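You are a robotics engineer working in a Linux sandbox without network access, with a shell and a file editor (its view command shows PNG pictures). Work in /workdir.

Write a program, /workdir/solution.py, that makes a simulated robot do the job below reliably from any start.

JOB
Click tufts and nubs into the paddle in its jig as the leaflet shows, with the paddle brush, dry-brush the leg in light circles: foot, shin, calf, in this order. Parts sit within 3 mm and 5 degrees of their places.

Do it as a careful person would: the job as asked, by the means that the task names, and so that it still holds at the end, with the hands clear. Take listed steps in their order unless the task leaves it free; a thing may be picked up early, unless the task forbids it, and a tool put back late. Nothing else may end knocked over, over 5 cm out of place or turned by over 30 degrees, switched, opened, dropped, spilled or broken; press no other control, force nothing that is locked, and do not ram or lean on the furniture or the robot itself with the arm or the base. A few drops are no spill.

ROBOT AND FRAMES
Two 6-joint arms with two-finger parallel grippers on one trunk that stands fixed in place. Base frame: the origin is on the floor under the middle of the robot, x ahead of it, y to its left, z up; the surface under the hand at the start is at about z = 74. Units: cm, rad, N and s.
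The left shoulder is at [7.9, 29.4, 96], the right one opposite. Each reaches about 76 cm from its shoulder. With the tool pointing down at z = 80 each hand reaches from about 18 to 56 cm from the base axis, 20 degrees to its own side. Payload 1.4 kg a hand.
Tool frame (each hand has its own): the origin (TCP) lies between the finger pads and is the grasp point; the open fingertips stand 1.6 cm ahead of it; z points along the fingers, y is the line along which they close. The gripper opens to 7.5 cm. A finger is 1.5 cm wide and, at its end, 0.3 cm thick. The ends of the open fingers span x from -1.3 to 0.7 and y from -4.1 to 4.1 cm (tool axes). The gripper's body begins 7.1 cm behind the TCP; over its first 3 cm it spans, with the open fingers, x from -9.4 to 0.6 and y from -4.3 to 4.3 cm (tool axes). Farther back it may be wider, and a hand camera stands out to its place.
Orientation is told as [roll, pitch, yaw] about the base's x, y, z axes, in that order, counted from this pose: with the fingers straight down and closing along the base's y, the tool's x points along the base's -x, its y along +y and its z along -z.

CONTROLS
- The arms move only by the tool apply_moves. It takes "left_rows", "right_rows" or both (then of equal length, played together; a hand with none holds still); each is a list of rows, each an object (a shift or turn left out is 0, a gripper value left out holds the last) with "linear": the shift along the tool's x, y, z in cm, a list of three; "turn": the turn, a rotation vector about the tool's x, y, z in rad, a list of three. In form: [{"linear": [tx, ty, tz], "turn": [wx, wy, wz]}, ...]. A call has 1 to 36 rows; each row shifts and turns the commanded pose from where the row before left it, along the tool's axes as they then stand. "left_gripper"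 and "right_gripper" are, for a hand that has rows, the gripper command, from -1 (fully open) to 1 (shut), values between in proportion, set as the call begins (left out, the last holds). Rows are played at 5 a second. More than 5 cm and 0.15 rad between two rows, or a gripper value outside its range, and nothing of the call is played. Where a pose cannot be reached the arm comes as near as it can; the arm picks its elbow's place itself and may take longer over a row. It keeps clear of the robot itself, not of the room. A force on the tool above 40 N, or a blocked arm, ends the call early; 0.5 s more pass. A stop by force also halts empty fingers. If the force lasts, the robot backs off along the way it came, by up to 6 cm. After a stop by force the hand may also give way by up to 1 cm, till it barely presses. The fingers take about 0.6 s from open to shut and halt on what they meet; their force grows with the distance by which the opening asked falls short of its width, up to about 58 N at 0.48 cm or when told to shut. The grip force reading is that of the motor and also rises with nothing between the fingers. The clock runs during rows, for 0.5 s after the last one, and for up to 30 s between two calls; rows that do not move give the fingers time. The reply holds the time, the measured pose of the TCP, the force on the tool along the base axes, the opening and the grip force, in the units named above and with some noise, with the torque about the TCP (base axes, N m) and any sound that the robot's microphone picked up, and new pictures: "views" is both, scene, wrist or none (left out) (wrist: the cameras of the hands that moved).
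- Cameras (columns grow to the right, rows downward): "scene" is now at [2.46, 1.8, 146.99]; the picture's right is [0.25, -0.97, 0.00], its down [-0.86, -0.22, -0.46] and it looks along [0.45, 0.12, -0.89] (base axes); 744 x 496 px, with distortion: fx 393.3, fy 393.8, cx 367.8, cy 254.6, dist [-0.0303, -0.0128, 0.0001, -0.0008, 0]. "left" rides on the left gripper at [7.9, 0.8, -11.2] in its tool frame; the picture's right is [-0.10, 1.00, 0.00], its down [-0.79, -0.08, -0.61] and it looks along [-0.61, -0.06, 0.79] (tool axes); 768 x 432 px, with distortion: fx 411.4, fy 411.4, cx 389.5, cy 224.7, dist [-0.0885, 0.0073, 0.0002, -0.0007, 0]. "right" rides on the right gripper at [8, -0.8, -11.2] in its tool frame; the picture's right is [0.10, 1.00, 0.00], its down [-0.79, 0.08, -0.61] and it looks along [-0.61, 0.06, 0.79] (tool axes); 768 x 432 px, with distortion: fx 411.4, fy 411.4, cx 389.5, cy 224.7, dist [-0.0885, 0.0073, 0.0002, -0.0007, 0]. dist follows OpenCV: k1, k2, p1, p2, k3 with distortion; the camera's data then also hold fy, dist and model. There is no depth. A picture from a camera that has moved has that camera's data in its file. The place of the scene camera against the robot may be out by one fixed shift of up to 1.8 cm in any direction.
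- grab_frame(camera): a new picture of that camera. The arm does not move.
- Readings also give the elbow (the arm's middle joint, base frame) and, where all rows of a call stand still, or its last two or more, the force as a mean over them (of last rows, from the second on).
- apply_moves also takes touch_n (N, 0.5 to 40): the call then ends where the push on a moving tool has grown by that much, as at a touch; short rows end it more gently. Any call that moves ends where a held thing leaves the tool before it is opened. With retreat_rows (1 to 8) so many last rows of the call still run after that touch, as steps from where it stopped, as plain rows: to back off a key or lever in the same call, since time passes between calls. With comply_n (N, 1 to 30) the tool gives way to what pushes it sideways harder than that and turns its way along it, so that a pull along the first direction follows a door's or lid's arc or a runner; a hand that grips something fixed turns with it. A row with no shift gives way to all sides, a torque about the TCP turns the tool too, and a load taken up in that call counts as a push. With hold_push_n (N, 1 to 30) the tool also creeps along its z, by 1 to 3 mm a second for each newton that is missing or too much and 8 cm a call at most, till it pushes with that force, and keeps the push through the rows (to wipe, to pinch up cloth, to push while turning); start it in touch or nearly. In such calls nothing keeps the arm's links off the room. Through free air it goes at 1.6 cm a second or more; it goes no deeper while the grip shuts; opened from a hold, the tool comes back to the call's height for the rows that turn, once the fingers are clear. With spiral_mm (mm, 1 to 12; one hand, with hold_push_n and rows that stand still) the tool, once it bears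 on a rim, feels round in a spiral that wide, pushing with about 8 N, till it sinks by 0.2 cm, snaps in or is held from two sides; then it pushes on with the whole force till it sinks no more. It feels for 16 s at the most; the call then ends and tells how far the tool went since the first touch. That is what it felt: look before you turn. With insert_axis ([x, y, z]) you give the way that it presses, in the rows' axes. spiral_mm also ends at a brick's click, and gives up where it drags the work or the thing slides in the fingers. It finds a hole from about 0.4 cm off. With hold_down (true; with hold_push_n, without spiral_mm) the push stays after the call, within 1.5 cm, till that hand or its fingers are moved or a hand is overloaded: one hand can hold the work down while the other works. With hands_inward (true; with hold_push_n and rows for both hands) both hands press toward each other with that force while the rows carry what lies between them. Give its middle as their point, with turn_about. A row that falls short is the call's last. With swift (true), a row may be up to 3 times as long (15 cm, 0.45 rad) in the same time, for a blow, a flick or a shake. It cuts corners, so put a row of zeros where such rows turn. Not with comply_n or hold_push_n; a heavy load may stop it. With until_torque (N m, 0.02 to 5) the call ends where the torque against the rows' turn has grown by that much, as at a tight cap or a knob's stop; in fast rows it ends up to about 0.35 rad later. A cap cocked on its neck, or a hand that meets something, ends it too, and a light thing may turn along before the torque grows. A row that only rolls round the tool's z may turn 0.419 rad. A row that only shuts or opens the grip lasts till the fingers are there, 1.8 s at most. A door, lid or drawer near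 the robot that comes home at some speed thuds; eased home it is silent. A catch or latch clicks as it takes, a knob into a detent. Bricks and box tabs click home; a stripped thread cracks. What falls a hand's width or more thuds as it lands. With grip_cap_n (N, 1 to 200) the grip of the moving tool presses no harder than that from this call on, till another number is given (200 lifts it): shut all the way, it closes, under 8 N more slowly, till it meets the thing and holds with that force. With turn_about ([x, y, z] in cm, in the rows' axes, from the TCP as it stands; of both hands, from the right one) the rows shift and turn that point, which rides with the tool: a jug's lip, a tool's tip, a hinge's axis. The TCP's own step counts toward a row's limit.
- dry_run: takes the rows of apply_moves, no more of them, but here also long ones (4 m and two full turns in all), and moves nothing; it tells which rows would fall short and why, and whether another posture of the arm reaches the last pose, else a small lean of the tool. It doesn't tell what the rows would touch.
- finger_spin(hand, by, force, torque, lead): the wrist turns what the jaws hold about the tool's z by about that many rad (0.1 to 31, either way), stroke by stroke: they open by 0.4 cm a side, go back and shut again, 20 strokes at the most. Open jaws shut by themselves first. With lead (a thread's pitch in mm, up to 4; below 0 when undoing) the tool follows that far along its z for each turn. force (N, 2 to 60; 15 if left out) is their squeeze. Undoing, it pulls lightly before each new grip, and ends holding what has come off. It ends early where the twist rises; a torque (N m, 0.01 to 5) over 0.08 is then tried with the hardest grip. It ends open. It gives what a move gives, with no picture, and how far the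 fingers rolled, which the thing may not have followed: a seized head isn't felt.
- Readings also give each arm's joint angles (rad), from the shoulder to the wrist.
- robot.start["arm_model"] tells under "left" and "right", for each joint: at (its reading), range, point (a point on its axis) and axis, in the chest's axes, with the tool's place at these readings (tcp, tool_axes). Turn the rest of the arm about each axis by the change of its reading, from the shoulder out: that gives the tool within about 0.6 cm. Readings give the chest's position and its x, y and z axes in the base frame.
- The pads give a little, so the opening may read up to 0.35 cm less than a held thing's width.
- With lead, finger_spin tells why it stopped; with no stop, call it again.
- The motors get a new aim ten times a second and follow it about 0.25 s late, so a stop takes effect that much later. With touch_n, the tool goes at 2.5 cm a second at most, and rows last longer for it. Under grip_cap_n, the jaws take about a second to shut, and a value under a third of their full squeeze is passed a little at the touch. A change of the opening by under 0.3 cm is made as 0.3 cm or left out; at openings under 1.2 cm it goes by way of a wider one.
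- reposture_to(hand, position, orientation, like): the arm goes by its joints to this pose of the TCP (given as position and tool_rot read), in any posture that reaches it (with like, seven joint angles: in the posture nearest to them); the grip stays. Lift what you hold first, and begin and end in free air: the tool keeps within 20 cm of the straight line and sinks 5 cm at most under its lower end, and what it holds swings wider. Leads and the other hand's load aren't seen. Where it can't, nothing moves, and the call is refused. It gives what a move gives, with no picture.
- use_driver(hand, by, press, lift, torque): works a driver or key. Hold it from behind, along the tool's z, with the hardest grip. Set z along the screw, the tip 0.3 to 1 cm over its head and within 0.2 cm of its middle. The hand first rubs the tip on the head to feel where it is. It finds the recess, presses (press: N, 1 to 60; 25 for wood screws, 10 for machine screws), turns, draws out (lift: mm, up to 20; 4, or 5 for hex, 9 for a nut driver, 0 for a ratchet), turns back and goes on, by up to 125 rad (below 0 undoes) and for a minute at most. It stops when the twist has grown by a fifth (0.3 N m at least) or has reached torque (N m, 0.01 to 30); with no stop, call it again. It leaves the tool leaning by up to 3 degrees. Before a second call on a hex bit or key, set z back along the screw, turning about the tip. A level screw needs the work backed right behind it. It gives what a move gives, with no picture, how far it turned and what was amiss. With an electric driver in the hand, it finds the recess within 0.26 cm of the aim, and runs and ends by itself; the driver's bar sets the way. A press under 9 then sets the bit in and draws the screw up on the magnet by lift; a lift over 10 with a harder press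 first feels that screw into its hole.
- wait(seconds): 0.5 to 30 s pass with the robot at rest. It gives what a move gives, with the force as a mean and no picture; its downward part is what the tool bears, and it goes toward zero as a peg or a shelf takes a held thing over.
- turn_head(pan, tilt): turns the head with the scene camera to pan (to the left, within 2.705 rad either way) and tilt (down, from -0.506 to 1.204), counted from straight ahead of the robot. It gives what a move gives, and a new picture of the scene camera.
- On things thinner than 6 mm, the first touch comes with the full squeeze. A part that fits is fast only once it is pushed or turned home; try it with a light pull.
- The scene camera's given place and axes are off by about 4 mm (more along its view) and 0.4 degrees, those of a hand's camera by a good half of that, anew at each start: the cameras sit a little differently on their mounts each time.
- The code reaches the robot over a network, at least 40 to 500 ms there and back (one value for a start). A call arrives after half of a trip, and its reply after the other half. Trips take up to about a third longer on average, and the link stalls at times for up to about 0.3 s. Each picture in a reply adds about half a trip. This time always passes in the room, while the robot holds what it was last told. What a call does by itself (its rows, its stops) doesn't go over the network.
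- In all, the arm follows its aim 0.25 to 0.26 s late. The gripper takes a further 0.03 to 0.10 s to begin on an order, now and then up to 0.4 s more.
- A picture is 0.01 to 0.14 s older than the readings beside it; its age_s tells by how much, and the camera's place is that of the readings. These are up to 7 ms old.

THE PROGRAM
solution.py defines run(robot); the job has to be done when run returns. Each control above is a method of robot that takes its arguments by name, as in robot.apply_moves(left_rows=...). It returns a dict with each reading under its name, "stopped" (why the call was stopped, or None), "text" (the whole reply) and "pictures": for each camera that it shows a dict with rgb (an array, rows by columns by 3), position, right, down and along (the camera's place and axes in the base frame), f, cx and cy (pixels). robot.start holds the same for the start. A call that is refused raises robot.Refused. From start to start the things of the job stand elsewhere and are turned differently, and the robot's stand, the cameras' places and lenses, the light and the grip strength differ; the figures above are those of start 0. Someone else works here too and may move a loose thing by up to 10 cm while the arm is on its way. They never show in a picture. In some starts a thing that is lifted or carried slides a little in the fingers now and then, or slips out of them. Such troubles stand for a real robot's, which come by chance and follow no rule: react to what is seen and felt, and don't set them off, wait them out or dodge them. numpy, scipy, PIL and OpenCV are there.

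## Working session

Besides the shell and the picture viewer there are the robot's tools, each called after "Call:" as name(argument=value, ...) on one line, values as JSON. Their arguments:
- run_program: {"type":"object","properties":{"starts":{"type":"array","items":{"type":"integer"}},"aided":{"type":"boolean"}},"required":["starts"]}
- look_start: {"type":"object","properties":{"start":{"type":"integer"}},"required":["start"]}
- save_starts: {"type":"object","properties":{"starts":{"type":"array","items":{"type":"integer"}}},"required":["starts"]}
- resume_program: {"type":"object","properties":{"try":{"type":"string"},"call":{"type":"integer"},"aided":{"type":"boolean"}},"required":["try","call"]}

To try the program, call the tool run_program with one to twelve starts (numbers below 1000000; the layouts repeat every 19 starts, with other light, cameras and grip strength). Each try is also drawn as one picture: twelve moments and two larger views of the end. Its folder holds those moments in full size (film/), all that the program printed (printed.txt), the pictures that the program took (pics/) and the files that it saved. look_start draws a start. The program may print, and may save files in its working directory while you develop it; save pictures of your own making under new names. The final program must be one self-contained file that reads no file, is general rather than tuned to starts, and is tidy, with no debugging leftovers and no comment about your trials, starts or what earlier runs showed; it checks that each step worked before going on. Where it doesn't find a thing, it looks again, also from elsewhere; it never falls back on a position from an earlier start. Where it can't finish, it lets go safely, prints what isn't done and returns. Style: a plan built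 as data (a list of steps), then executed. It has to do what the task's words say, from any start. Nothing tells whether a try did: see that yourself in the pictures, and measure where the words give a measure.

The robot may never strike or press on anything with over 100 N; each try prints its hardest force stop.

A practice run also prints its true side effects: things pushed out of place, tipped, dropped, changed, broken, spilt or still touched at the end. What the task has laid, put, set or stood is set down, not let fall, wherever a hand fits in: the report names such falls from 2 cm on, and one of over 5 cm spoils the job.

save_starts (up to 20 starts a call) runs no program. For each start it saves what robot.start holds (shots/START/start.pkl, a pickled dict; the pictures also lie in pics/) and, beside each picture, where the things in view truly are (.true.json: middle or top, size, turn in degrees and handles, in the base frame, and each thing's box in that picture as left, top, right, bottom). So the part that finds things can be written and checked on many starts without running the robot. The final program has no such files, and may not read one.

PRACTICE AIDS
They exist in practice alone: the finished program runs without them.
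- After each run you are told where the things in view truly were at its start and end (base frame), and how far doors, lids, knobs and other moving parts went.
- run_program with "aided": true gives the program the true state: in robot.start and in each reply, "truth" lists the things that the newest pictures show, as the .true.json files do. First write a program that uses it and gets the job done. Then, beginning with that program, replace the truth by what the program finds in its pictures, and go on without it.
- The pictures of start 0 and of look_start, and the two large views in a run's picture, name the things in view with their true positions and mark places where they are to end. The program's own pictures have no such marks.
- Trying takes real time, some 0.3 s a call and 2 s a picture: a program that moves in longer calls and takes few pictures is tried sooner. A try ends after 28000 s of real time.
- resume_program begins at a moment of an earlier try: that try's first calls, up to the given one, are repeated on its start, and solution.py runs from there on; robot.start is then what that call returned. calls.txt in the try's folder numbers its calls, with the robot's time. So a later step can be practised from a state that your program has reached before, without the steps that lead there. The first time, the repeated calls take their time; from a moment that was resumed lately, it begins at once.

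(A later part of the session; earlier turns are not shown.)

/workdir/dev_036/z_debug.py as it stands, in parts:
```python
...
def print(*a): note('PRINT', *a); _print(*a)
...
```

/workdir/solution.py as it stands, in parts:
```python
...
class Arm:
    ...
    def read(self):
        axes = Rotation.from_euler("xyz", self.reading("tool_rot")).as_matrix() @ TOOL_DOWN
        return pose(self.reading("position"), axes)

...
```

Call:
run_program(starts=[136,137,138,139,140,141,142,143,144,145,146,147], aided=false)

```text
start 136: the program ran to its end; ended at 716 s after 281 calls; force stops 0; side effects: none; picture: runs/039_start136/film.png
truly, at the start (base frame, cm): massage nub middle [32.0, -7.2, 77.2], turned -90.0 degrees; massage nub middle [39.5, -12.7, 77.2], turned -90.0 degrees; massage nub middle [47.0, 3.8, 77.2], turned -90.0 degrees; pale bristle tuft middle [32.0, 3.8, 77.5], turned -90.0 degrees; dark bristle tuft middle [39.5, -1.7, 77.5], turned -90.0 degrees; pale bristle tuft middle [47.0, -12.7, 77.5], turned -90.0 degrees; dark bristle tuft middle [32.0, -12.7, 77.5], turned -90.0 degrees; pale bristle tuft middle [39.5, -7.2, 77.5], turned -90.0 degrees; dark bristle tuft middle [47.0, -7.2, 77.5], turned -90.0 degrees; pale bristle tuft middle [47.0, -1.7, 77.5], turned -90.0 degrees; dark bristle tuft middle [32.0, -1.7, 77.5], turned -90.0 degrees; pale bristle tuft middle [39.5, 3.8, 77.5], turned -90.0 degrees; paddle brush middle [39.3, 15.3, 77.4], turned -90.0 degrees; practice leg middle [39.5, 44.3, 77.3], turned -90.0 degrees; purple face cloth middle [30.2, -36.6, 76.8], its own corners [[32.5, -25.3, 74.3], [36.1, -37.0, 74.5], [26.8, -48.0, 74.3], [36.6, -34.8, 78.6]], 21% lying open; brush work board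 middle [39.5, 23.8, 75.7], turned -90.0 degrees
truly, at the end (base frame, cm): massage nub middle [48.8, 15.1, 78.8], turned -54.0 degrees; massage nub middle [46.6, 15.1, 78.8], turned -44.0 degrees; massage nub middle [44.4, 15.1, 78.8], turned -53.0 degrees; pale bristle tuft middle [51.5, 15.2, 79.1], turned -62.0 degrees; dark bristle tuft middle [45.5, 12.6, 79.1], turned -68.0 degrees; pale bristle tuft middle [43.2, 16.8, 79.1], turned -61.0 degrees; dark bristle tuft middle [50.1, 17.0, 79.1], turned -76.0 degrees; pale bristle tuft middle [47.8, 17.7, 79.1], turned -57.0 degrees; dark bristle tuft middle [45.4, 17.6, 79.1], turned -77.0 degrees; pale bristle tuft middle [43.2, 13.4, 79.1], turned -38.0 degrees; dark bristle tuft middle [50.1, 13.3, 79.1], turned -12.0 degrees; pale bristle tuft middle [47.9, 12.6, 79.1], turned -42.0 degrees; paddle brush middle [39.5, 15.0, 77.4], turned -89.0 degrees; practice leg middle [39.5, 44.3, 77.3], turned -90.0 degrees; purple face cloth middle [30.2, -36.6, 76.8], its own corners [[32.5, -25.3, 74.3], [36.1, -37.0, 74.5], [26.8, -48.0, 74.3], [36.6, -34.8, 78.6]], 21% lying open; rose soap pack middle [27.5, -59.5, 75.4], turned -87.0 degrees
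Mishap while trying to turn the bristles down: stopped in row 15 (right hand): the held thing left the tool.
Mishap while trying to turn the bristles down: the right hand's camera doesn't find the brush.
Done.

start 137: the program ran to its end; ended at 601 s after 260 calls; force stops 0; side effects: none; picture: runs/039_start137/film.png
truly, at the start (base frame, cm): massage nub middle [32.0, -7.2, 77.2], turned -90.0 degrees; massage nub middle [39.5, -12.7, 77.2], turned -90.0 degrees; massage nub middle [47.0, 3.8, 77.2], turned -90.0 degrees; pale bristle tuft middle [32.0, 3.8, 77.5], turned -90.0 degrees; dark bristle tuft middle [39.5, -1.7, 77.5], turned -90.0 degrees; pale bristle tuft middle [47.0, -12.7, 77.5], turned -90.0 degrees; dark bristle tuft middle [32.0, -12.7, 77.5], turned -90.0 degrees; pale bristle tuft middle [39.5, -7.2, 77.5], turned -90.0 degrees; dark bristle tuft middle [47.0, -7.2, 77.5], turned -90.0 degrees; pale bristle tuft middle [47.0, -1.7, 77.5], turned -90.0 degrees; dark bristle tuft middle [32.0, -1.7, 77.5], turned -90.0 degrees; pale bristle tuft middle [39.5, 3.8, 77.5], turned -90.0 degrees; paddle brush middle [39.3, 15.3, 77.4], turned -90.0 degrees; practice leg middle [39.5, 44.3, 77.3], turned -90.0 degrees; brush work board middle [39.5, 23.8, 75.7], turned -90.0 degrees; purple face cloth middle [30.2, -36.6, 76.8], its own corners [[32.5, -25.3, 74.3], [36.1, -37.0, 74.5], [26.8, -48.0, 74.3], [36.6, -34.8, 78.6]], 21% lying open
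truly, at the end (base frame, cm): massage nub middle [48.8, 15.2, 78.8], turned -63.0 degrees; massage nub middle [46.6, 15.1, 78.8], turned -37.0 degrees; massage nub middle [44.4, 15.1, 78.8], turned -57.0 degrees; pale bristle tuft middle [51.5, 15.2, 79.1], turned -61.0 degrees; dark bristle tuft middle [45.5, 12.6, 79.1], turned -67.0 degrees; pale bristle tuft middle [43.2, 16.8, 79.1], turned -61.0 degrees; dark bristle tuft middle [50.1, 17.0, 79.1], turned -57.0 degrees; pale bristle tuft middle [47.8, 17.7, 79.1], turned -57.0 degrees; dark bristle tuft middle [45.5, 17.6, 79.1], turned -76.0 degrees; pale bristle tuft middle [43.3, 13.4, 79.1], turned -36.0 degrees; dark bristle tuft middle [50.2, 13.4, 79.1], turned -130.0 degrees; pale bristle tuft middle [47.9, 12.6, 79.1], turned -42.0 degrees; paddle brush middle [39.6, 15.1, 77.4], turned -89.0 degrees; practice leg middle [39.5, 44.3, 77.3], turned -90.0 degrees; purple face cloth middle [30.2, -36.6, 76.8], its own corners [[32.5, -25.3, 74.3], [36.1, -37.0, 74.5], [26.8, -48.0, 74.3], [36.6, -34.8, 78.6]], 21% lying open; rose soap pack middle [27.5, -59.5, 75.4], turned -87.0 degrees
Mishap while trying to click a nub part into the middle far hole: stopped in row 9 (left hand): the held thing left the tool.
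Mishap while trying to put the brush back: stopped in row 10 (left hand): the held thing left the tool.
Done.

start 138: the program ran to its end; ended at 612 s after 231 calls; force stops 0; side effects: none; picture: runs/039_start138/film.png
truly, at the start (base frame, cm): massage nub middle [32.0, -2.2, 77.2], turned -90.0 degrees; massage nub middle [39.5, -7.7, 77.2], turned -90.0 degrees; massage nub middle [47.0, 8.8, 77.2], turned -90.0 degrees; pale bristle tuft middle [32.0, 8.8, 77.5], turned -90.0 degrees; dark bristle tuft middle [39.5, 3.3, 77.5], turned -90.0 degrees; pale bristle tuft middle [47.0, -7.7, 77.5], turned -90.0 degrees; dark bristle tuft middle [32.0, -7.7, 77.5], turned -90.0 degrees; pale bristle tuft middle [39.5, -2.2, 77.5], turned -90.0 degrees; dark bristle tuft middle [47.0, -2.2, 77.5], turned -90.0 degrees; pale bristle tuft middle [47.0, 3.3, 77.5], turned -90.0 degrees; dark bristle tuft middle [32.0, 3.3, 77.5], turned -90.0 degrees; pale bristle tuft middle [39.5, 8.8, 77.5], turned -90.0 degrees; paddle brush middle [39.3, 20.3, 77.4], turned -90.0 degrees; practice leg middle [39.5, 49.3, 77.3], turned -90.0 degrees; purple face cloth middle [30.2, -31.6, 76.8], its own corners [[32.5, -20.3, 74.3], [36.1, -32.0, 74.5], [26.8, -43.0, 74.3], [36.6, -29.8, 78.6]], 21% lying open; brush work board middle [39.5, 28.8, 75.7], turned -90.0 degrees
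truly, at the end (base frame, cm): massage nub middle [48.8, 20.2, 78.8], turned -52.0 degrees; massage nub middle [46.6, 20.2, 78.8], turned -41.0 degrees; massage nub middle [44.4, 20.1, 78.8], turned -63.0 degrees; pale bristle tuft middle [51.5, 20.2, 79.1], turned -62.0 degrees; dark bristle tuft middle [45.5, 17.7, 79.1], turned -74.0 degrees; pale bristle tuft middle [43.3, 21.9, 79.1], turned -59.0 degrees; dark bristle tuft middle [50.1, 22.0, 79.1], turned -67.0 degrees; pale bristle tuft middle [47.9, 22.7, 79.1], turned -55.0 degrees; dark bristle tuft middle [45.5, 22.6, 79.1], turned -32.0 degrees; pale bristle tuft middle [43.3, 18.4, 79.1], turned -45.0 degrees; dark bristle tuft middle [50.1, 18.3, 79.1], turned -1.0 degrees; pale bristle tuft middle [47.9, 17.6, 79.1], turned -52.0 degrees; paddle brush middle [39.6, 20.1, 77.4], turned -90.0 degrees; practice leg middle [39.5, 49.3, 77.3], turned -90.0 degrees; rose soap pack middle [27.5, -54.5, 75.4], turned -87.0 degrees; purple face cloth middle [30.2, -31.6, 76.8], its own corners [[32.5, -20.3, 74.3], [36.1, -32.0, 74.5], [26.8, -43.0, 74.3], [36.6, -29.8, 78.6]], 21% lying open
Done.

start 139: the program ran to its end; ended at 609 s after 238 calls; force stops 0; side effects: none; picture: runs/039_start139/film.png
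truly, at the start (base frame, cm): massage nub middle [32.0, -7.2, 77.2], turned -90.0 degrees; massage nub middle [39.5, -12.7, 77.2], turned -90.0 degrees; massage nub middle [47.0, 3.8, 77.2], turned -90.0 degrees; pale bristle tuft middle [32.0, 3.8, 77.5], turned -90.0 degrees; dark bristle tuft middle [39.5, -1.7, 77.5], turned -90.0 degrees; pale bristle tuft middle [47.0, -12.7, 77.5], turned -90.0 degrees; dark bristle tuft middle [32.0, -12.7, 77.5], turned -90.0 degrees; pale bristle tuft middle [39.5, -7.2, 77.5], turned -90.0 degrees; dark bristle tuft middle [47.0, -7.2, 77.5], turned -90.0 degrees; pale bristle tuft middle [47.0, -1.7, 77.5], turned -90.0 degrees; dark bristle tuft middle [32.0, -1.7, 77.5], turned -90.0 degrees; pale bristle tuft middle [39.5, 3.8, 77.5], turned -90.0 degrees; paddle brush middle [39.3, 15.3, 77.4], turned -90.0 degrees; practice leg middle [39.5, 44.3, 77.3], turned -90.0 degrees; brush work board middle [39.5, 23.8, 75.7], turned -90.0 degrees; purple face cloth middle [30.2, -36.6, 76.8], its own corners [[32.5, -25.3, 74.3], [36.1, -37.0, 74.5], [26.8, -48.0, 74.3], [36.6, -34.8, 78.6]], 21% lying open
truly, at the end (base frame, cm): massage nub middle [48.4, 15.2, 78.8], turned -54.0 degrees; massage nub middle [44.0, 15.2, 78.8], turned -39.0 degrees; massage nub middle [46.2, 15.2, 78.8], turned -63.0 degrees; pale bristle tuft middle [51.1, 15.2, 79.1], turned -62.0 degrees; dark bristle tuft middle [45.1, 12.7, 79.1], turned -68.0 degrees; pale bristle tuft middle [42.9, 16.9, 79.1], turned -62.0 degrees; dark bristle tuft middle [49.7, 17.0, 79.1], turned -75.0 degrees; pale bristle tuft middle [47.5, 17.7, 79.1], turned -58.0 degrees; dark bristle tuft middle [45.1, 17.7, 79.1], turned -78.0 degrees; pale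 bristle tuft middle [42.9, 13.4, 79.1], turned -39.0 degrees; dark bristle tuft middle [49.8, 13.4, 79.1], turned -131.0 degrees; pale bristle tuft middle [47.5, 12.7, 79.1], turned -44.0 degrees; paddle brush middle [39.2, 15.1, 77.4], turned -90.0 degrees; practice leg middle [39.5, 44.3, 77.3], turned -90.0 degrees; purple face cloth middle [30.2, -36.6, 76.8], its own corners [[32.5, -25.3, 74.3], [36.1, -37.0, 74.5], [26.8, -48.0, 74.3], [36.6, -34.8, 78.6]], 21% lying open; rose soap pack middle [27.5, -59.5, 75.4], turned -87.0 degrees
Done.

start 140: the program ran to its end; ended at 546 s after 230 calls; force stops 0; side effects: none; picture: runs/039_start140/film.png
truly, at the start (base frame, cm): massage nub middle [37.0, -2.2, 77.2], turned -90.0 degrees; massage nub middle [44.5, -7.7, 77.2], turned -90.0 degrees; massage nub middle [52.0, 8.8, 77.2], turned -90.0 degrees; pale bristle tuft middle [37.0, 8.8, 77.5], turned -90.0 degrees; dark bristle tuft middle [44.5, 3.3, 77.5], turned -90.0 degrees; pale bristle tuft middle [52.0, -7.7, 77.5], turned -90.0 degrees; dark bristle tuft middle [37.0, -7.7, 77.5], turned -90.0 degrees; pale bristle tuft middle [44.5, -2.2, 77.5], turned -90.0 degrees; dark bristle tuft middle [52.0, -2.2, 77.5], turned -90.0 degrees; pale bristle tuft middle [52.0, 3.3, 77.5], turned -90.0 degrees; dark bristle tuft middle [37.0, 3.3, 77.5], turned -90.0 degrees; pale bristle tuft middle [44.5, 8.8, 77.5], turned -90.0 degrees; paddle brush middle [44.3, 20.3, 77.4], turned -90.0 degrees; practice leg middle [44.5, 49.3, 77.3], turned -90.0 degrees; brush work board middle [44.5, 28.8, 75.7], turned -90.0 degrees; purple face cloth middle [35.2, -31.6, 76.8], its own corners [[37.5, -20.3, 74.3], [41.1, -32.0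, 74.5], [31.8, -43.0, 74.3], [41.6, -29.8, 78.6]], 21% lying open
truly, at the end (base frame, cm): massage nub middle [53.9, 20.3, 78.8], turned -54.0 degrees; massage nub middle [51.7, 20.2, 78.8], turned -41.0 degrees; massage nub middle [49.5, 20.2, 78.8], turned -63.0 degrees; pale bristle tuft middle [56.6, 20.3, 79.1], turned -64.0 degrees; dark bristle tuft middle [50.7, 17.7, 79.1], turned -75.0 degrees; pale bristle tuft middle [48.4, 21.9, 79.1], turned -67.0 degrees; dark bristle tuft middle [55.2, 22.1, 79.1], turned -82.0 degrees; pale bristle tuft middle [53.0, 22.8, 79.1], turned -58.0 degrees; dark bristle tuft middle [50.6, 22.7, 79.1], turned -83.0 degrees; pale bristle tuft middle [48.4, 18.5, 79.1], turned -47.0 degrees; dark bristle tuft middle [55.3, 18.5, 79.1], turned -3.0 degrees; pale bristle tuft middle [53.0, 17.7, 79.1], turned -53.0 degrees; paddle brush middle [44.7, 20.1, 77.4], turned -89.0 degrees; practice leg middle [44.5, 49.3, 77.3], turned -90.0 degrees; rose soap pack middle [32.5, -54.5, 75.4], turned -87.0 degrees; purple face cloth middle [35.2, -31.6, 76.8], its own corners [[37.5, -20.3, 74.3], [41.1, -32.0, 74.5], [31.8, -43.0, 74.3], [41.6, -29.8, 78.6]], 21% lying open
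Done.

start 141: the program ran to its end; ended at 661 s after 250 calls; force stops 0; side effects: none; picture: runs/039_start141/film.png
truly, at the start (base frame, cm): massage nub middle [37.0, 2.8, 77.2], turned -90.0 degrees; massage nub middle [44.5, -2.7, 77.2], turned -90.0 degrees; massage nub middle [52.0, 13.8, 77.2], turned -90.0 degrees; pale bristle tuft middle [37.0, 13.8, 77.5], turned -90.0 degrees; dark bristle tuft middle [44.5, 8.3, 77.5], turned -90.0 degrees; pale bristle tuft middle [52.0, -2.7, 77.5], turned -90.0 degrees; dark bristle tuft middle [37.0, -2.7, 77.5], turned -90.0 degrees; pale bristle tuft middle [44.5, 2.8, 77.5], turned -90.0 degrees; dark bristle tuft middle [52.0, 2.8, 77.5], turned -90.0 degrees; pale bristle tuft middle [52.0, 8.3, 77.5], turned -90.0 degrees; dark bristle tuft middle [37.0, 8.3, 77.5], turned -90.0 degrees; pale bristle tuft middle [44.5, 13.8, 77.5], turned -90.0 degrees; paddle brush middle [44.3, 25.3, 77.4], turned -90.0 degrees; practice leg middle [44.5, 54.3, 77.3], turned -90.0 degrees; rose soap pack middle [32.5, -49.5, 75.4], turned -87.0 degrees; purple face cloth middle [35.2, -26.6, 76.8], its own corners [[37.5, -15.3, 74.3], [41.1, -27.0, 74.5], [31.8, -38.0, 74.3], [41.6, -24.8, 78.6]], 21% lying open
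truly, at the end (base frame, cm): massage nub middle [53.5, 25.2, 78.8], turned -49.0 degrees; massage nub middle [51.3, 25.2, 78.8], turned -48.0 degrees; massage nub middle [49.1, 25.1, 78.8], turned -70.0 degrees; pale bristle tuft middle [56.2, 25.2, 79.1], turned -70.0 degrees; dark bristle tuft middle [50.2, 22.7, 79.1], turned -84.0 degrees; pale bristle tuft middle [48.0, 26.9, 79.1], turned -66.0 degrees; dark bristle tuft middle [54.8, 27.0, 79.1], turned -77.0 degrees; pale bristle tuft middle [52.6, 27.7, 79.1], turned -57.0 degrees; dark bristle tuft middle [50.2, 27.6, 79.1], turned -41.0 degrees; pale bristle tuft middle [48.0, 23.4, 79.1], turned -53.0 degrees; dark bristle tuft middle [54.9, 23.3, 79.1], turned -12.0 degrees; pale bristle tuft middle [52.6, 22.6, 79.1], turned -62.0 degrees; paddle brush middle [44.3, 25.1, 77.4], turned -90.0 degrees; practice leg middle [44.5, 54.3, 77.3], turned -90.0 degrees; rose soap pack middle [32.5, -49.5, 75.4], turned -87.0 degrees; hair oil box middle [41.5, -50.5, 75.7], turned -94.0 degrees
Done.

start 142: the program ran to its end; ended at 631 s after 252 calls; force stops 0; side effects: none; picture: runs/039_start142/film.png
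truly, at the start (base frame, cm): massage nub middle [32.0, -7.2, 77.2], turned -90.0 degrees; massage nub middle [39.5, -12.7, 77.2], turned -90.0 degrees; massage nub middle [47.0, 3.8, 77.2], turned -90.0 degrees; pale bristle tuft middle [32.0, 3.8, 77.5], turned -90.0 degrees; dark bristle tuft middle [39.5, -1.7, 77.5], turned -90.0 degrees; pale bristle tuft middle [47.0, -12.7, 77.5], turned -90.0 degrees; dark bristle tuft middle [32.0, -12.7, 77.5], turned -90.0 degrees; pale bristle tuft middle [39.5, -7.2, 77.5], turned -90.0 degrees; dark bristle tuft middle [47.0, -7.2, 77.5], turned -90.0 degrees; pale bristle tuft middle [47.0, -1.7, 77.5], turned -90.0 degrees; dark bristle tuft middle [32.0, -1.7, 77.5], turned -90.0 degrees; pale bristle tuft middle [39.5, 3.8, 77.5], turned -90.0 degrees; paddle brush middle [39.3, 15.3, 77.4], turned -90.0 degrees; practice leg middle [39.5, 44.3, 77.3], turned -90.0 degrees; purple face cloth middle [30.2, -36.6, 76.8], its own corners [[32.5, -25.3, 74.3], [36.1, -37.0, 74.5], [26.8, -48.0, 74.3], [36.6, -34.8, 78.6]], 21% lying open; rose soap pack middle [27.5, -59.5, 75.4], turned -87.0 degrees
truly, at the end (base frame, cm): massage nub middle [48.7, 15.1, 78.8], turned -54.0 degrees; massage nub middle [46.5, 15.1, 78.8], turned -44.0 degrees; massage nub middle [44.3, 15.1, 78.8], turned -57.0 degrees; pale bristle tuft middle [51.4, 15.1, 79.1], turned -62.0 degrees; dark bristle tuft middle [45.4, 12.6, 79.1], turned -68.0 degrees; pale bristle tuft middle [43.2, 13.3, 79.1], turned -48.0 degrees; dark bristle tuft middle [50.0, 16.9, 79.1], turned -75.0 degrees; pale bristle tuft middle [47.8, 17.6, 79.1], turned -60.0 degrees; dark bristle tuft middle [45.4, 17.6, 79.1], turned -78.0 degrees; pale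 bristle tuft middle [43.2, 16.8, 79.1], turned -63.0 degrees; dark bristle tuft middle [50.1, 13.3, 79.1], turned -131.0 degrees; pale bristle tuft middle [47.8, 12.6, 79.1], turned -45.0 degrees; paddle brush middle [39.5, 15.0, 77.4], turned -89.0 degrees; practice leg middle [39.5, 44.3, 77.3], turned -90.0 degrees; purple face cloth middle [30.2, -36.6, 76.8], its own corners [[32.5, -25.3, 74.3], [36.1, -37.0, 74.5], [26.8, -48.0, 74.3], [36.6, -34.8, 78.6]], 21% lying open; rose soap pack middle [27.5, -59.5, 75.4], turned -87.0 degrees
Done.

start 143: the program ran to its end; ended at 711 s after 284 calls; force stops 0; side effects: none; picture: runs/039_start143/film.png
truly, at the start (base frame, cm): massage nub middle [42.0, -17.2, 77.2], turned -90.0 degrees; massage nub middle [49.5, -22.7, 77.2], turned -90.0 degrees; massage nub middle [57.0, -6.2, 77.2], turned -90.0 degrees; pale bristle tuft middle [42.0, -6.2, 77.5], turned -90.0 degrees; dark bristle tuft middle [49.5, -11.7, 77.5], turned -90.0 degrees; pale bristle tuft middle [57.0, -22.7, 77.5], turned -90.0 degrees; dark bristle tuft middle [42.0, -22.7, 77.5], turned -90.0 degrees; pale bristle tuft middle [49.5, -17.2, 77.5], turned -90.0 degrees; dark bristle tuft middle [57.0, -17.2, 77.5], turned -90.0 degrees; pale bristle tuft middle [57.0, -11.7, 77.5], turned -90.0 degrees; dark bristle tuft middle [42.0, -11.7, 77.5], turned -90.0 degrees; pale bristle tuft middle [49.5, -6.2, 77.5], turned -90.0 degrees; paddle brush middle [49.3, 5.3, 77.4], turned -90.0 degrees; practice leg middle [49.5, 34.3, 77.3], turned -90.0 degrees; brush work board middle [49.5, 13.8, 75.7], turned -90.0 degrees; purple face cloth middle [40.2, -46.6, 76.8], its own corners [[42.5, -35.3, 74.3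], [46.1, -47.0, 74.5], [36.8, -58.0, 74.3], [46.6, -44.8, 78.6]], 21% lying open
truly, at the end (base frame, cm): massage nub middle [58.3, 5.3, 78.8], turned -62.0 degrees; massage nub middle [53.9, 5.3, 78.8], turned -76.0 degrees; massage nub middle [56.1, 5.3, 78.8], turned -72.0 degrees; pale bristle tuft middle [61.0, 5.3, 79.1], turned -67.0 degrees; dark bristle tuft middle [59.6, 7.1, 79.1], turned -79.0 degrees; pale bristle tuft middle [52.8, 7.0, 79.1], turned -76.0 degrees; dark bristle tuft middle [59.7, 3.5, 79.1], turned -58.0 degrees; pale bristle tuft middle [57.4, 2.8, 79.1], turned -84.0 degrees; dark bristle tuft middle [55.0, 2.8, 79.1], turned -67.0 degrees; pale bristle tuft middle [52.8, 3.5, 79.1], turned -92.0 degrees; dark bristle tuft middle [55.0, 7.8, 79.1], turned -76.0 degrees; pale bristle tuft middle [57.4, 7.8, 79.1], turned -62.0 degrees; paddle brush middle [49.1, 5.2, 77.4], turned -90.0 degrees; practice leg middle [49.5, 34.3, 77.3], turned -90.0 degrees; purple face cloth middle [40.2, -46.6, 76.8], its own corners [[42.5, -35.3, 74.3], [46.1, -47.0, 74.5], [36.8, -58.0, 74.3], [46.6, -44.8, 78.6]], 21% lying open; rose soap pack middle [37.5, -69.5, 75.4], turned -87.0 degrees
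Done.

start 144: the program ran to its end; ended at 658 s after 277 calls; force stops 0; side effects: none; picture: runs/039_start144/film.png
truly, at the start (base frame, cm): massage nub middle [32.0, -7.2, 77.2], turned -90.0 degrees; massage nub middle [39.5, -12.7, 77.2], turned -90.0 degrees; massage nub middle [47.0, 3.8, 77.2], turned -90.0 degrees; pale bristle tuft middle [32.0, 3.8, 77.5], turned -90.0 degrees; dark bristle tuft middle [39.5, -1.7, 77.5], turned -90.0 degrees; pale bristle tuft middle [47.0, -12.7, 77.5], turned -90.0 degrees; dark bristle tuft middle [32.0, -12.7, 77.5], turned -90.0 degrees; pale bristle tuft middle [39.5, -7.2, 77.5], turned -90.0 degrees; dark bristle tuft middle [47.0, -7.2, 77.5], turned -90.0 degrees; pale bristle tuft middle [47.0, -1.7, 77.5], turned -90.0 degrees; dark bristle tuft middle [32.0, -1.7, 77.5], turned -90.0 degrees; pale bristle tuft middle [39.5, 3.8, 77.5], turned -90.0 degrees; paddle brush middle [39.3, 15.3, 77.4], turned -90.0 degrees; practice leg middle [39.5, 44.3, 77.3], turned -90.0 degrees; brush work board middle [39.5, 23.8, 75.7], turned -90.0 degrees; purple face cloth middle [30.3, -36.5, 76.8], its own corners [[32.5, -25.3, 74.3], [36.1, -37.0, 74.5], [26.8, -48.0, 74.3], [36.6, -34.8, 78.6]], 21% lying open
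truly, at the end (base frame, cm): massage nub middle [48.6, 15.1, 78.8], turned -53.0 degrees; massage nub middle [44.2, 15.1, 78.8], turned -43.0 degrees; massage nub middle [46.4, 15.1, 78.8], turned -63.0 degrees; pale bristle tuft middle [51.3, 15.1, 79.1], turned -62.0 degrees; dark bristle tuft middle [45.3, 17.6, 79.1], turned -83.0 degrees; pale bristle tuft middle [43.1, 13.4, 79.1], turned -83.0 degrees; dark bristle tuft middle [49.9, 16.9, 79.1], turned -74.0 degrees; pale bristle tuft middle [47.7, 17.6, 79.1], turned -57.0 degrees; dark bristle tuft middle [45.3, 12.6, 79.1], turned -69.0 degrees; pale bristle tuft middle [43.1, 16.8, 79.1], turned -63.0 degrees; dark bristle tuft middle [49.9, 13.2, 79.1], turned -130.0 degrees; pale bristle tuft middle [47.7, 12.5, 79.1], turned -44.0 degrees; paddle brush middle [39.4, 15.1, 77.4], turned -90.0 degrees; practice leg middle [39.5, 44.3, 77.3], turned -90.0 degrees; purple face cloth middle [30.3, -36.5, 76.8], its own corners [[32.5, -25.3, 74.3], [36.1, -37.0, 74.5], [26.8, -48.0, 74.3], [36.6, -34.8, 78.6]], 21% lying open; rose soap pack middle [27.5, -59.5, 75.4], turned -87.0 degrees
Mishap while trying to click a nub part into the middle near hole: stopped in row 9 (left hand): the held thing left the tool.
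Done.

start 145: the program ran to its end; ended at 557 s after 242 calls; force stops 0; side effects: none; picture: runs/039_start145/film.png
truly, at the start (base frame, cm): massage nub middle [32.0, -7.2, 77.2], turned -90.0 degrees; massage nub middle [39.5, -12.7, 77.2], turned -90.0 degrees; massage nub middle [47.0, 3.8, 77.2], turned -90.0 degrees; pale bristle tuft middle [32.0, 3.8, 77.5], turned -90.0 degrees; dark bristle tuft middle [39.5, -1.7, 77.5], turned -90.0 degrees; pale bristle tuft middle [47.0, -12.7, 77.5], turned -90.0 degrees; dark bristle tuft middle [32.0, -12.7, 77.5], turned -90.0 degrees; pale bristle tuft middle [39.5, -7.2, 77.5], turned -90.0 degrees; dark bristle tuft middle [47.0, -7.2, 77.5], turned -90.0 degrees; pale bristle tuft middle [47.0, -1.7, 77.5], turned -90.0 degrees; dark bristle tuft middle [32.0, -1.7, 77.5], turned -90.0 degrees; pale bristle tuft middle [39.5, 3.8, 77.5], turned -90.0 degrees; paddle brush middle [39.3, 15.3, 77.4], turned -90.0 degrees; practice leg middle [34.5, 43.7, 77.3], turned -85.0 degrees; purple face cloth middle [30.2, -36.6, 76.8], its own corners [[32.5, -25.3, 74.3], [36.1, -37.0, 74.5], [26.8, -48.0, 74.3], [36.6, -34.8, 78.6]], 21% lying open; brush work board middle [39.5, 23.8, 75.7], turned -90.0 degrees
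truly, at the end (base frame, cm): massage nub middle [48.7, 15.1, 78.8], turned -55.0 degrees; massage nub middle [46.5, 15.1, 78.8], turned -44.0 degrees; massage nub middle [44.3, 15.1, 78.8], turned -57.0 degrees; pale bristle tuft middle [51.4, 15.2, 79.1], turned -62.0 degrees; dark bristle tuft middle [45.4, 12.6, 79.1], turned -68.0 degrees; pale bristle tuft middle [43.2, 13.4, 79.1], turned -47.0 degrees; dark bristle tuft middle [50.0, 17.0, 79.1], turned -76.0 degrees; pale bristle tuft middle [47.7, 17.7, 79.1], turned -58.0 degrees; dark bristle tuft middle [45.4, 17.6, 79.1], turned -71.0 degrees; pale bristle tuft middle [43.1, 16.8, 79.1], turned -64.0 degrees; dark bristle tuft middle [50.0, 13.3, 79.1], turned -131.0 degrees; pale bristle tuft middle [47.8, 12.6, 79.1], turned -45.0 degrees; paddle brush middle [39.5, 15.1, 77.4], turned -90.0 degrees; practice leg middle [34.5, 43.7, 77.3], turned -85.0 degrees; purple face cloth middle [30.2, -36.6, 76.8], its own corners [[32.5, -25.3, 74.3], [36.1, -37.0, 74.5], [26.8, -48.0, 74.3], [36.6, -34.8, 78.6]], 21% lying open; rose soap pack middle [27.5, -59.5, 75.4], turned -87.0 degrees
Done.

start 146: the program ran to its end; ended at 559 s after 237 calls; force stops 0; side effects: none; picture: runs/039_start146/film.png
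truly, at the start (base frame, cm): massage nub middle [32.0, -7.2, 77.2], turned -90.0 degrees; massage nub middle [39.5, -12.7, 77.2], turned -90.0 degrees; massage nub middle [47.0, 3.8, 77.2], turned -90.0 degrees; pale bristle tuft middle [32.0, 3.8, 77.5], turned -90.0 degrees; dark bristle tuft middle [39.5, -1.7, 77.5], turned -90.0 degrees; pale bristle tuft middle [47.0, -12.7, 77.5], turned -90.0 degrees; dark bristle tuft middle [32.0, -12.7, 77.5], turned -90.0 degrees; pale bristle tuft middle [39.5, -7.2, 77.5], turned -90.0 degrees; dark bristle tuft middle [47.0, -7.2, 77.5], turned -90.0 degrees; pale bristle tuft middle [47.0, -1.7, 77.5], turned -90.0 degrees; dark bristle tuft middle [32.0, -1.7, 77.5], turned -90.0 degrees; pale bristle tuft middle [39.5, 3.8, 77.5], turned -90.0 degrees; paddle brush middle [39.3, 15.3, 77.4], turned -90.0 degrees; practice leg middle [39.5, 44.3, 77.3], turned -90.0 degrees; brush work board middle [39.5, 23.8, 75.7], turned -90.0 degrees; purple face cloth middle [30.3, -36.5, 76.8], its own corners [[32.5, -25.3, 74.3], [36.1, -37.0, 74.5], [26.8, -48.0, 74.3], [36.6, -34.8, 78.6]], 21% lying open
truly, at the end (base frame, cm): massage nub middle [48.6, 15.1, 78.8], turned -55.0 degrees; massage nub middle [44.2, 15.1, 78.8], turned -39.0 degrees; massage nub middle [46.4, 15.1, 78.8], turned -64.0 degrees; pale bristle tuft middle [51.3, 15.1, 79.1], turned -63.0 degrees; dark bristle tuft middle [45.3, 12.6, 79.1], turned -69.0 degrees; pale bristle tuft middle [43.1, 16.8, 79.1], turned -63.0 degrees; dark bristle tuft middle [50.0, 16.9, 79.1], turned -75.0 degrees; pale bristle tuft middle [47.7, 17.6, 79.1], turned -58.0 degrees; dark bristle tuft middle [45.3, 17.6, 79.1], turned -78.0 degrees; pale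 bristle tuft middle [43.1, 13.4, 79.1], turned -40.0 degrees; dark bristle tuft middle [49.9, 13.2, 79.1], turned -132.0 degrees; pale bristle tuft middle [47.7, 12.6, 79.1], turned -44.0 degrees; paddle brush middle [39.4, 15.2, 77.4], turned -91.0 degrees; practice leg middle [39.5, 44.3, 77.3], turned -90.0 degrees; purple face cloth middle [30.3, -36.5, 76.8], its own corners [[32.5, -25.3, 74.3], [36.1, -37.0, 74.5], [26.8, -48.0, 74.3], [36.6, -34.8, 78.6]], 21% lying open; rose soap pack middle [27.5, -59.5, 75.4], turned -87.0 degrees
Done.

start 147: the program ran to its end; ended at 543 s after 232 calls; force stops 0; side effects: none; picture: runs/039_start147/film.png
truly, at the start (base frame, cm): massage nub middle [32.0, -2.2, 77.2], turned -90.0 degrees; massage nub middle [39.5, -7.7, 77.2], turned -90.0 degrees; massage nub middle [47.0, 8.8, 77.2], turned -90.0 degrees; pale bristle tuft middle [32.0, 8.8, 77.5], turned -90.0 degrees; dark bristle tuft middle [39.5, 3.3, 77.5], turned -90.0 degrees; pale bristle tuft middle [47.0, -7.7, 77.5], turned -90.0 degrees; dark bristle tuft middle [32.0, -7.7, 77.5], turned -90.0 degrees; pale bristle tuft middle [39.5, -2.2, 77.5], turned -90.0 degrees; dark bristle tuft middle [47.0, -2.2, 77.5], turned -90.0 degrees; pale bristle tuft middle [47.0, 3.3, 77.5], turned -90.0 degrees; dark bristle tuft middle [32.0, 3.3, 77.5], turned -90.0 degrees; pale bristle tuft middle [39.5, 8.8, 77.5], turned -90.0 degrees; paddle brush middle [39.3, 20.3, 77.4], turned -90.0 degrees; practice leg middle [39.5, 49.3, 77.3], turned -90.0 degrees; purple face cloth middle [30.3, -31.5, 76.8], its own corners [[32.5, -20.3, 74.3], [36.1, -32.0, 74.5], [26.8, -43.0, 74.3], [36.6, -29.8, 78.6]], 21% lying open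; brush work board middle [39.5, 28.8, 75.7], turned -90.0 degrees
truly, at the end (base frame, cm): massage nub middle [48.6, 20.3, 78.8], turned -52.0 degrees; massage nub middle [46.4, 20.2, 78.8], turned -40.0 degrees; massage nub middle [44.2, 20.2, 78.8], turned -62.0 degrees; pale bristle tuft middle [51.3, 20.3, 79.1], turned -62.0 degrees; dark bristle tuft middle [45.3, 17.7, 79.1], turned -73.0 degrees; pale bristle tuft middle [43.0, 21.9, 79.1], turned -57.0 degrees; dark bristle tuft middle [49.9, 22.1, 79.1], turned -80.0 degrees; pale bristle tuft middle [47.6, 22.8, 79.1], turned -54.0 degrees; dark bristle tuft middle [45.3, 22.7, 79.1], turned -31.0 degrees; pale bristle tuft middle [43.1, 18.5, 79.1], turned -44.0 degrees; dark bristle tuft middle [49.9, 18.4, 79.1], turned -2.0 degrees; pale bristle tuft middle [47.7, 17.7, 79.1], turned -51.0 degrees; paddle brush middle [39.4, 20.2, 77.4], turned -89.0 degrees; practice leg middle [39.5, 49.3, 77.3], turned -90.0 degrees; rose soap pack middle [27.5, -54.5, 75.4], turned -87.0 degrees; purple face cloth middle [30.3, -31.5, 76.8], its own corners [[32.5, -20.3, 74.3], [36.1, -32.0, 74.5], [26.8, -43.0, 74.3], [36.6, -29.8, 78.6]], 21% lying open
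Done.
```

```bash
cd /workdir; python3 - <<'E'
from PIL import Image, ImageDraw
import glob, numpy as np, cv2
W=Image.new('RGB',(1530,900))
for i,s in enumerate(range(136,148)):
    f=sorted(glob.glob(f'runs/039_start{s}/film/*'))[-1]
    im=Image.open(f).convert('RGB'); a=np.array(im).astype(float)
    r,g,b=a[...,0],a[...,1],a[...,2]
    skin=((r>1.4*g)&(g>1.25*b)&(r>125)).astype(np.uint8); skin[:,420:]=0
    n,l,st,c=cv2.connectedComponentsWithStats(skin); k=1+st[1:,4].argmax(); x,y=c[k].astype(int)
    im=im.crop((x-95,y-50,x+177,y+70)).resize((510,225),Image.LANCZOS)
    ImageDraw.Draw(im).text((4,4),str(s),fill='yellow')
    W.paste(im,((i%3)*510,(i//3)*225))
W.save('/tmp/leg039.png')
E
grep -n turn_head runs/039_start136/calls.txt; ls runs/039_start136/pics | grep png | tail -125 | tr '\n' ' ' | sed 's/\.png//g; s/_left/L/g; s/_right/R/g; s/_scene/S/g'
```

```text
3:3 5.4 s turn_head
4:4 7.0 s turn_head
156:156 384.5 s turn_head
174:174 428.1 s turn_head
175:175 429.8 s turn_head
191:191 478.0 s turn_head
197:197 498.6 s turn_head
056L 057L 058L 060L 061L 062L 069L 070L 072L 073L 075L 076L 077L 083L 085L 086L 087L 088L 090L 091L 092L 098L 100L 101L 102L 104L 105L 106L 112L 113L 114L 115L 117L 118L 119L 125L 126L 127L 128L 129L 131L 132L 133L 138L 140L 141L 142L 143L 144L 146L 151L 152L 154L 155L 156L 157L 158L 164L 165L 166L 167L 168L 170L 171L 172L 173L 178L 180L 181L 182L 183L 184L 185L 192S 193L 194L 197L 199R 201R 212S 213S 214L 215L 216L 219L 222R 223R 224R 225R 230S 231L 236S 237L 238L 239L 242L 244R 246R 247R 252L 253L 254L 255L 256L 263L 264L 274L 275L 276L 284L 286L 287L 296L 300R 301R 302R 303R 308L 309L 310L 311L 317L 318L 320L 325L 
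```

View /tmp/leg039.png

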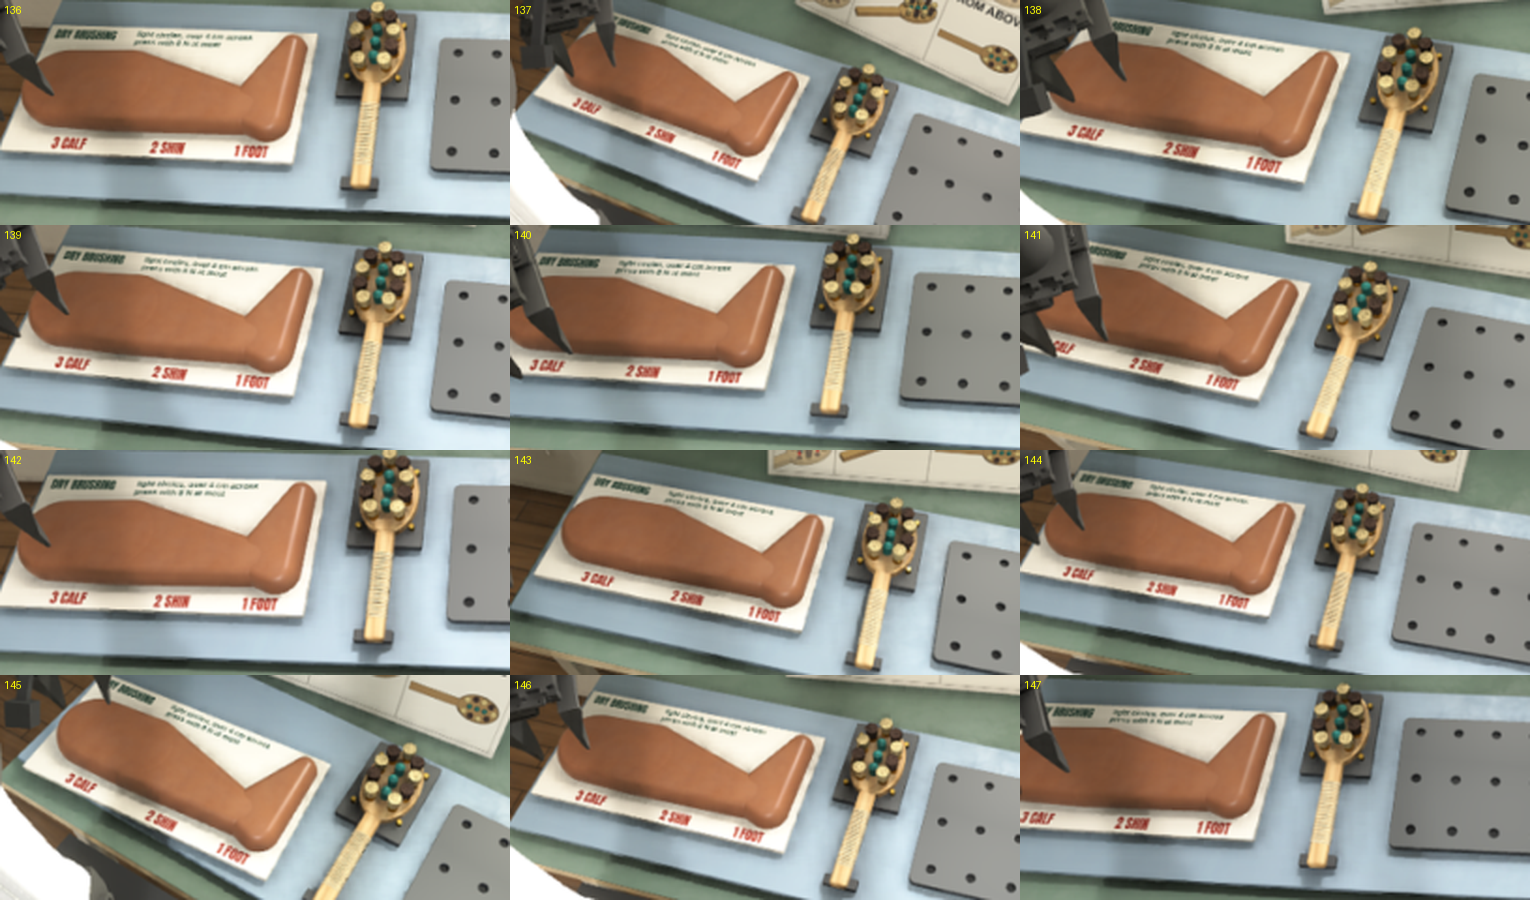

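```bash
cd /workdir; python3 - <<'E'
from PIL import Image, ImageDraw
W=Image.new('RGB',(1440,540))
for i,n in enumerate(['213_scene','216_left','219_left','222_right','225_right','244_right']):
    im=Image.open(f'runs/039_start136/pics/{n}.png').convert('RGB')
    if 'scene' in n: im=im.crop((130,100,610,370))
    im=im.resize((480,270)); ImageDraw.Draw(im).text((4,4),n,fill='red'); W.paste(im,((i%3)*480,(i//3)*270))
W.save('/tmp/m136.png')
E
```

```text
(no output)
```

View /tmp/m136.png

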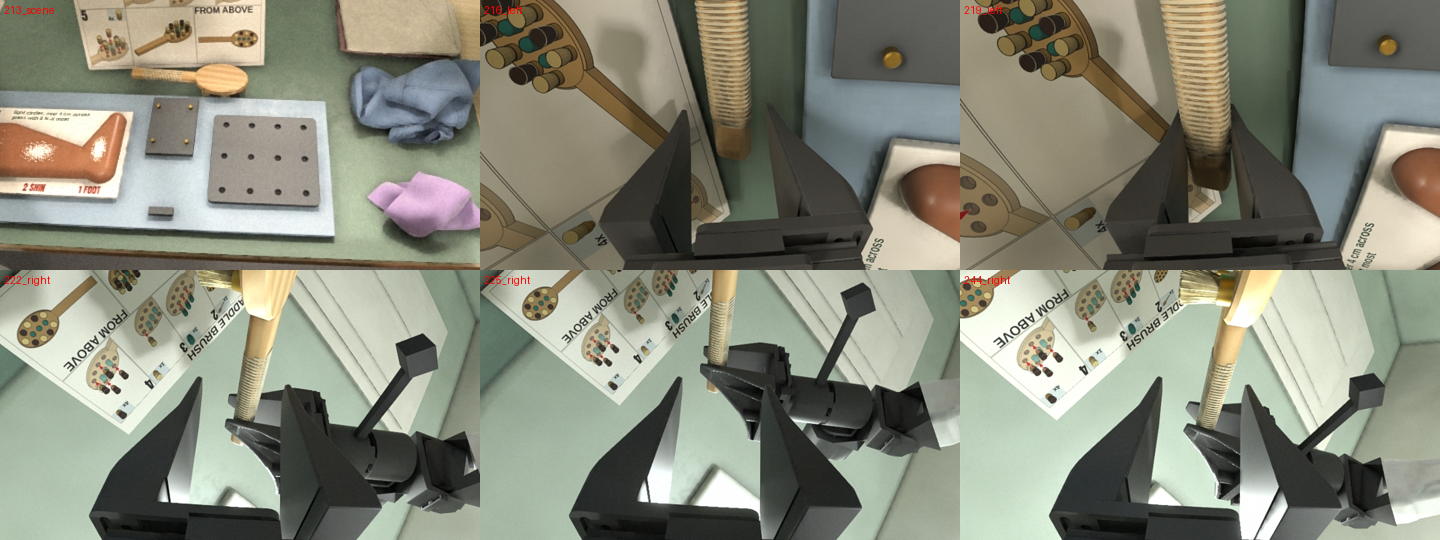

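```bash
cd /workdir; cmp solution.py runs/039_start147/solution.py && cmp solution.py runs/036_start124/solution.py && echo "identical to the tried file"; grep -nEi "truth|open\(|pickle|imwrite|debug|todo|trial|\bstart [0-9]|run [0-9]|sleep" solution.py; grep -n "print(" solution.py; python3 - <<'E'
import ast,re
s=open('solution.py').read(); t=ast.parse(s)
names=[n.name for n in ast.walk(t) if isinstance(n,(ast.FunctionDef,ast.ClassDef))]+[x.id for n in t.body if isinstance(n,ast.Assign) for g in n.targets for x in ast.walk(g) if isinstance(x,ast.Name)]
print('unused:',[n for n in names if len(re.findall(r'\b'+n+r'\b',s))<2])
E
```

```text
identical to the tried file
1881:            print(f"Mishap while trying to {title}: {mishap}.")
1890:            print("Not done: " + "; ".join(title for title, _, _ in PLAN[index:]) + ".")
1892:    print("Done.")
unused: ['run', '__call__']
```

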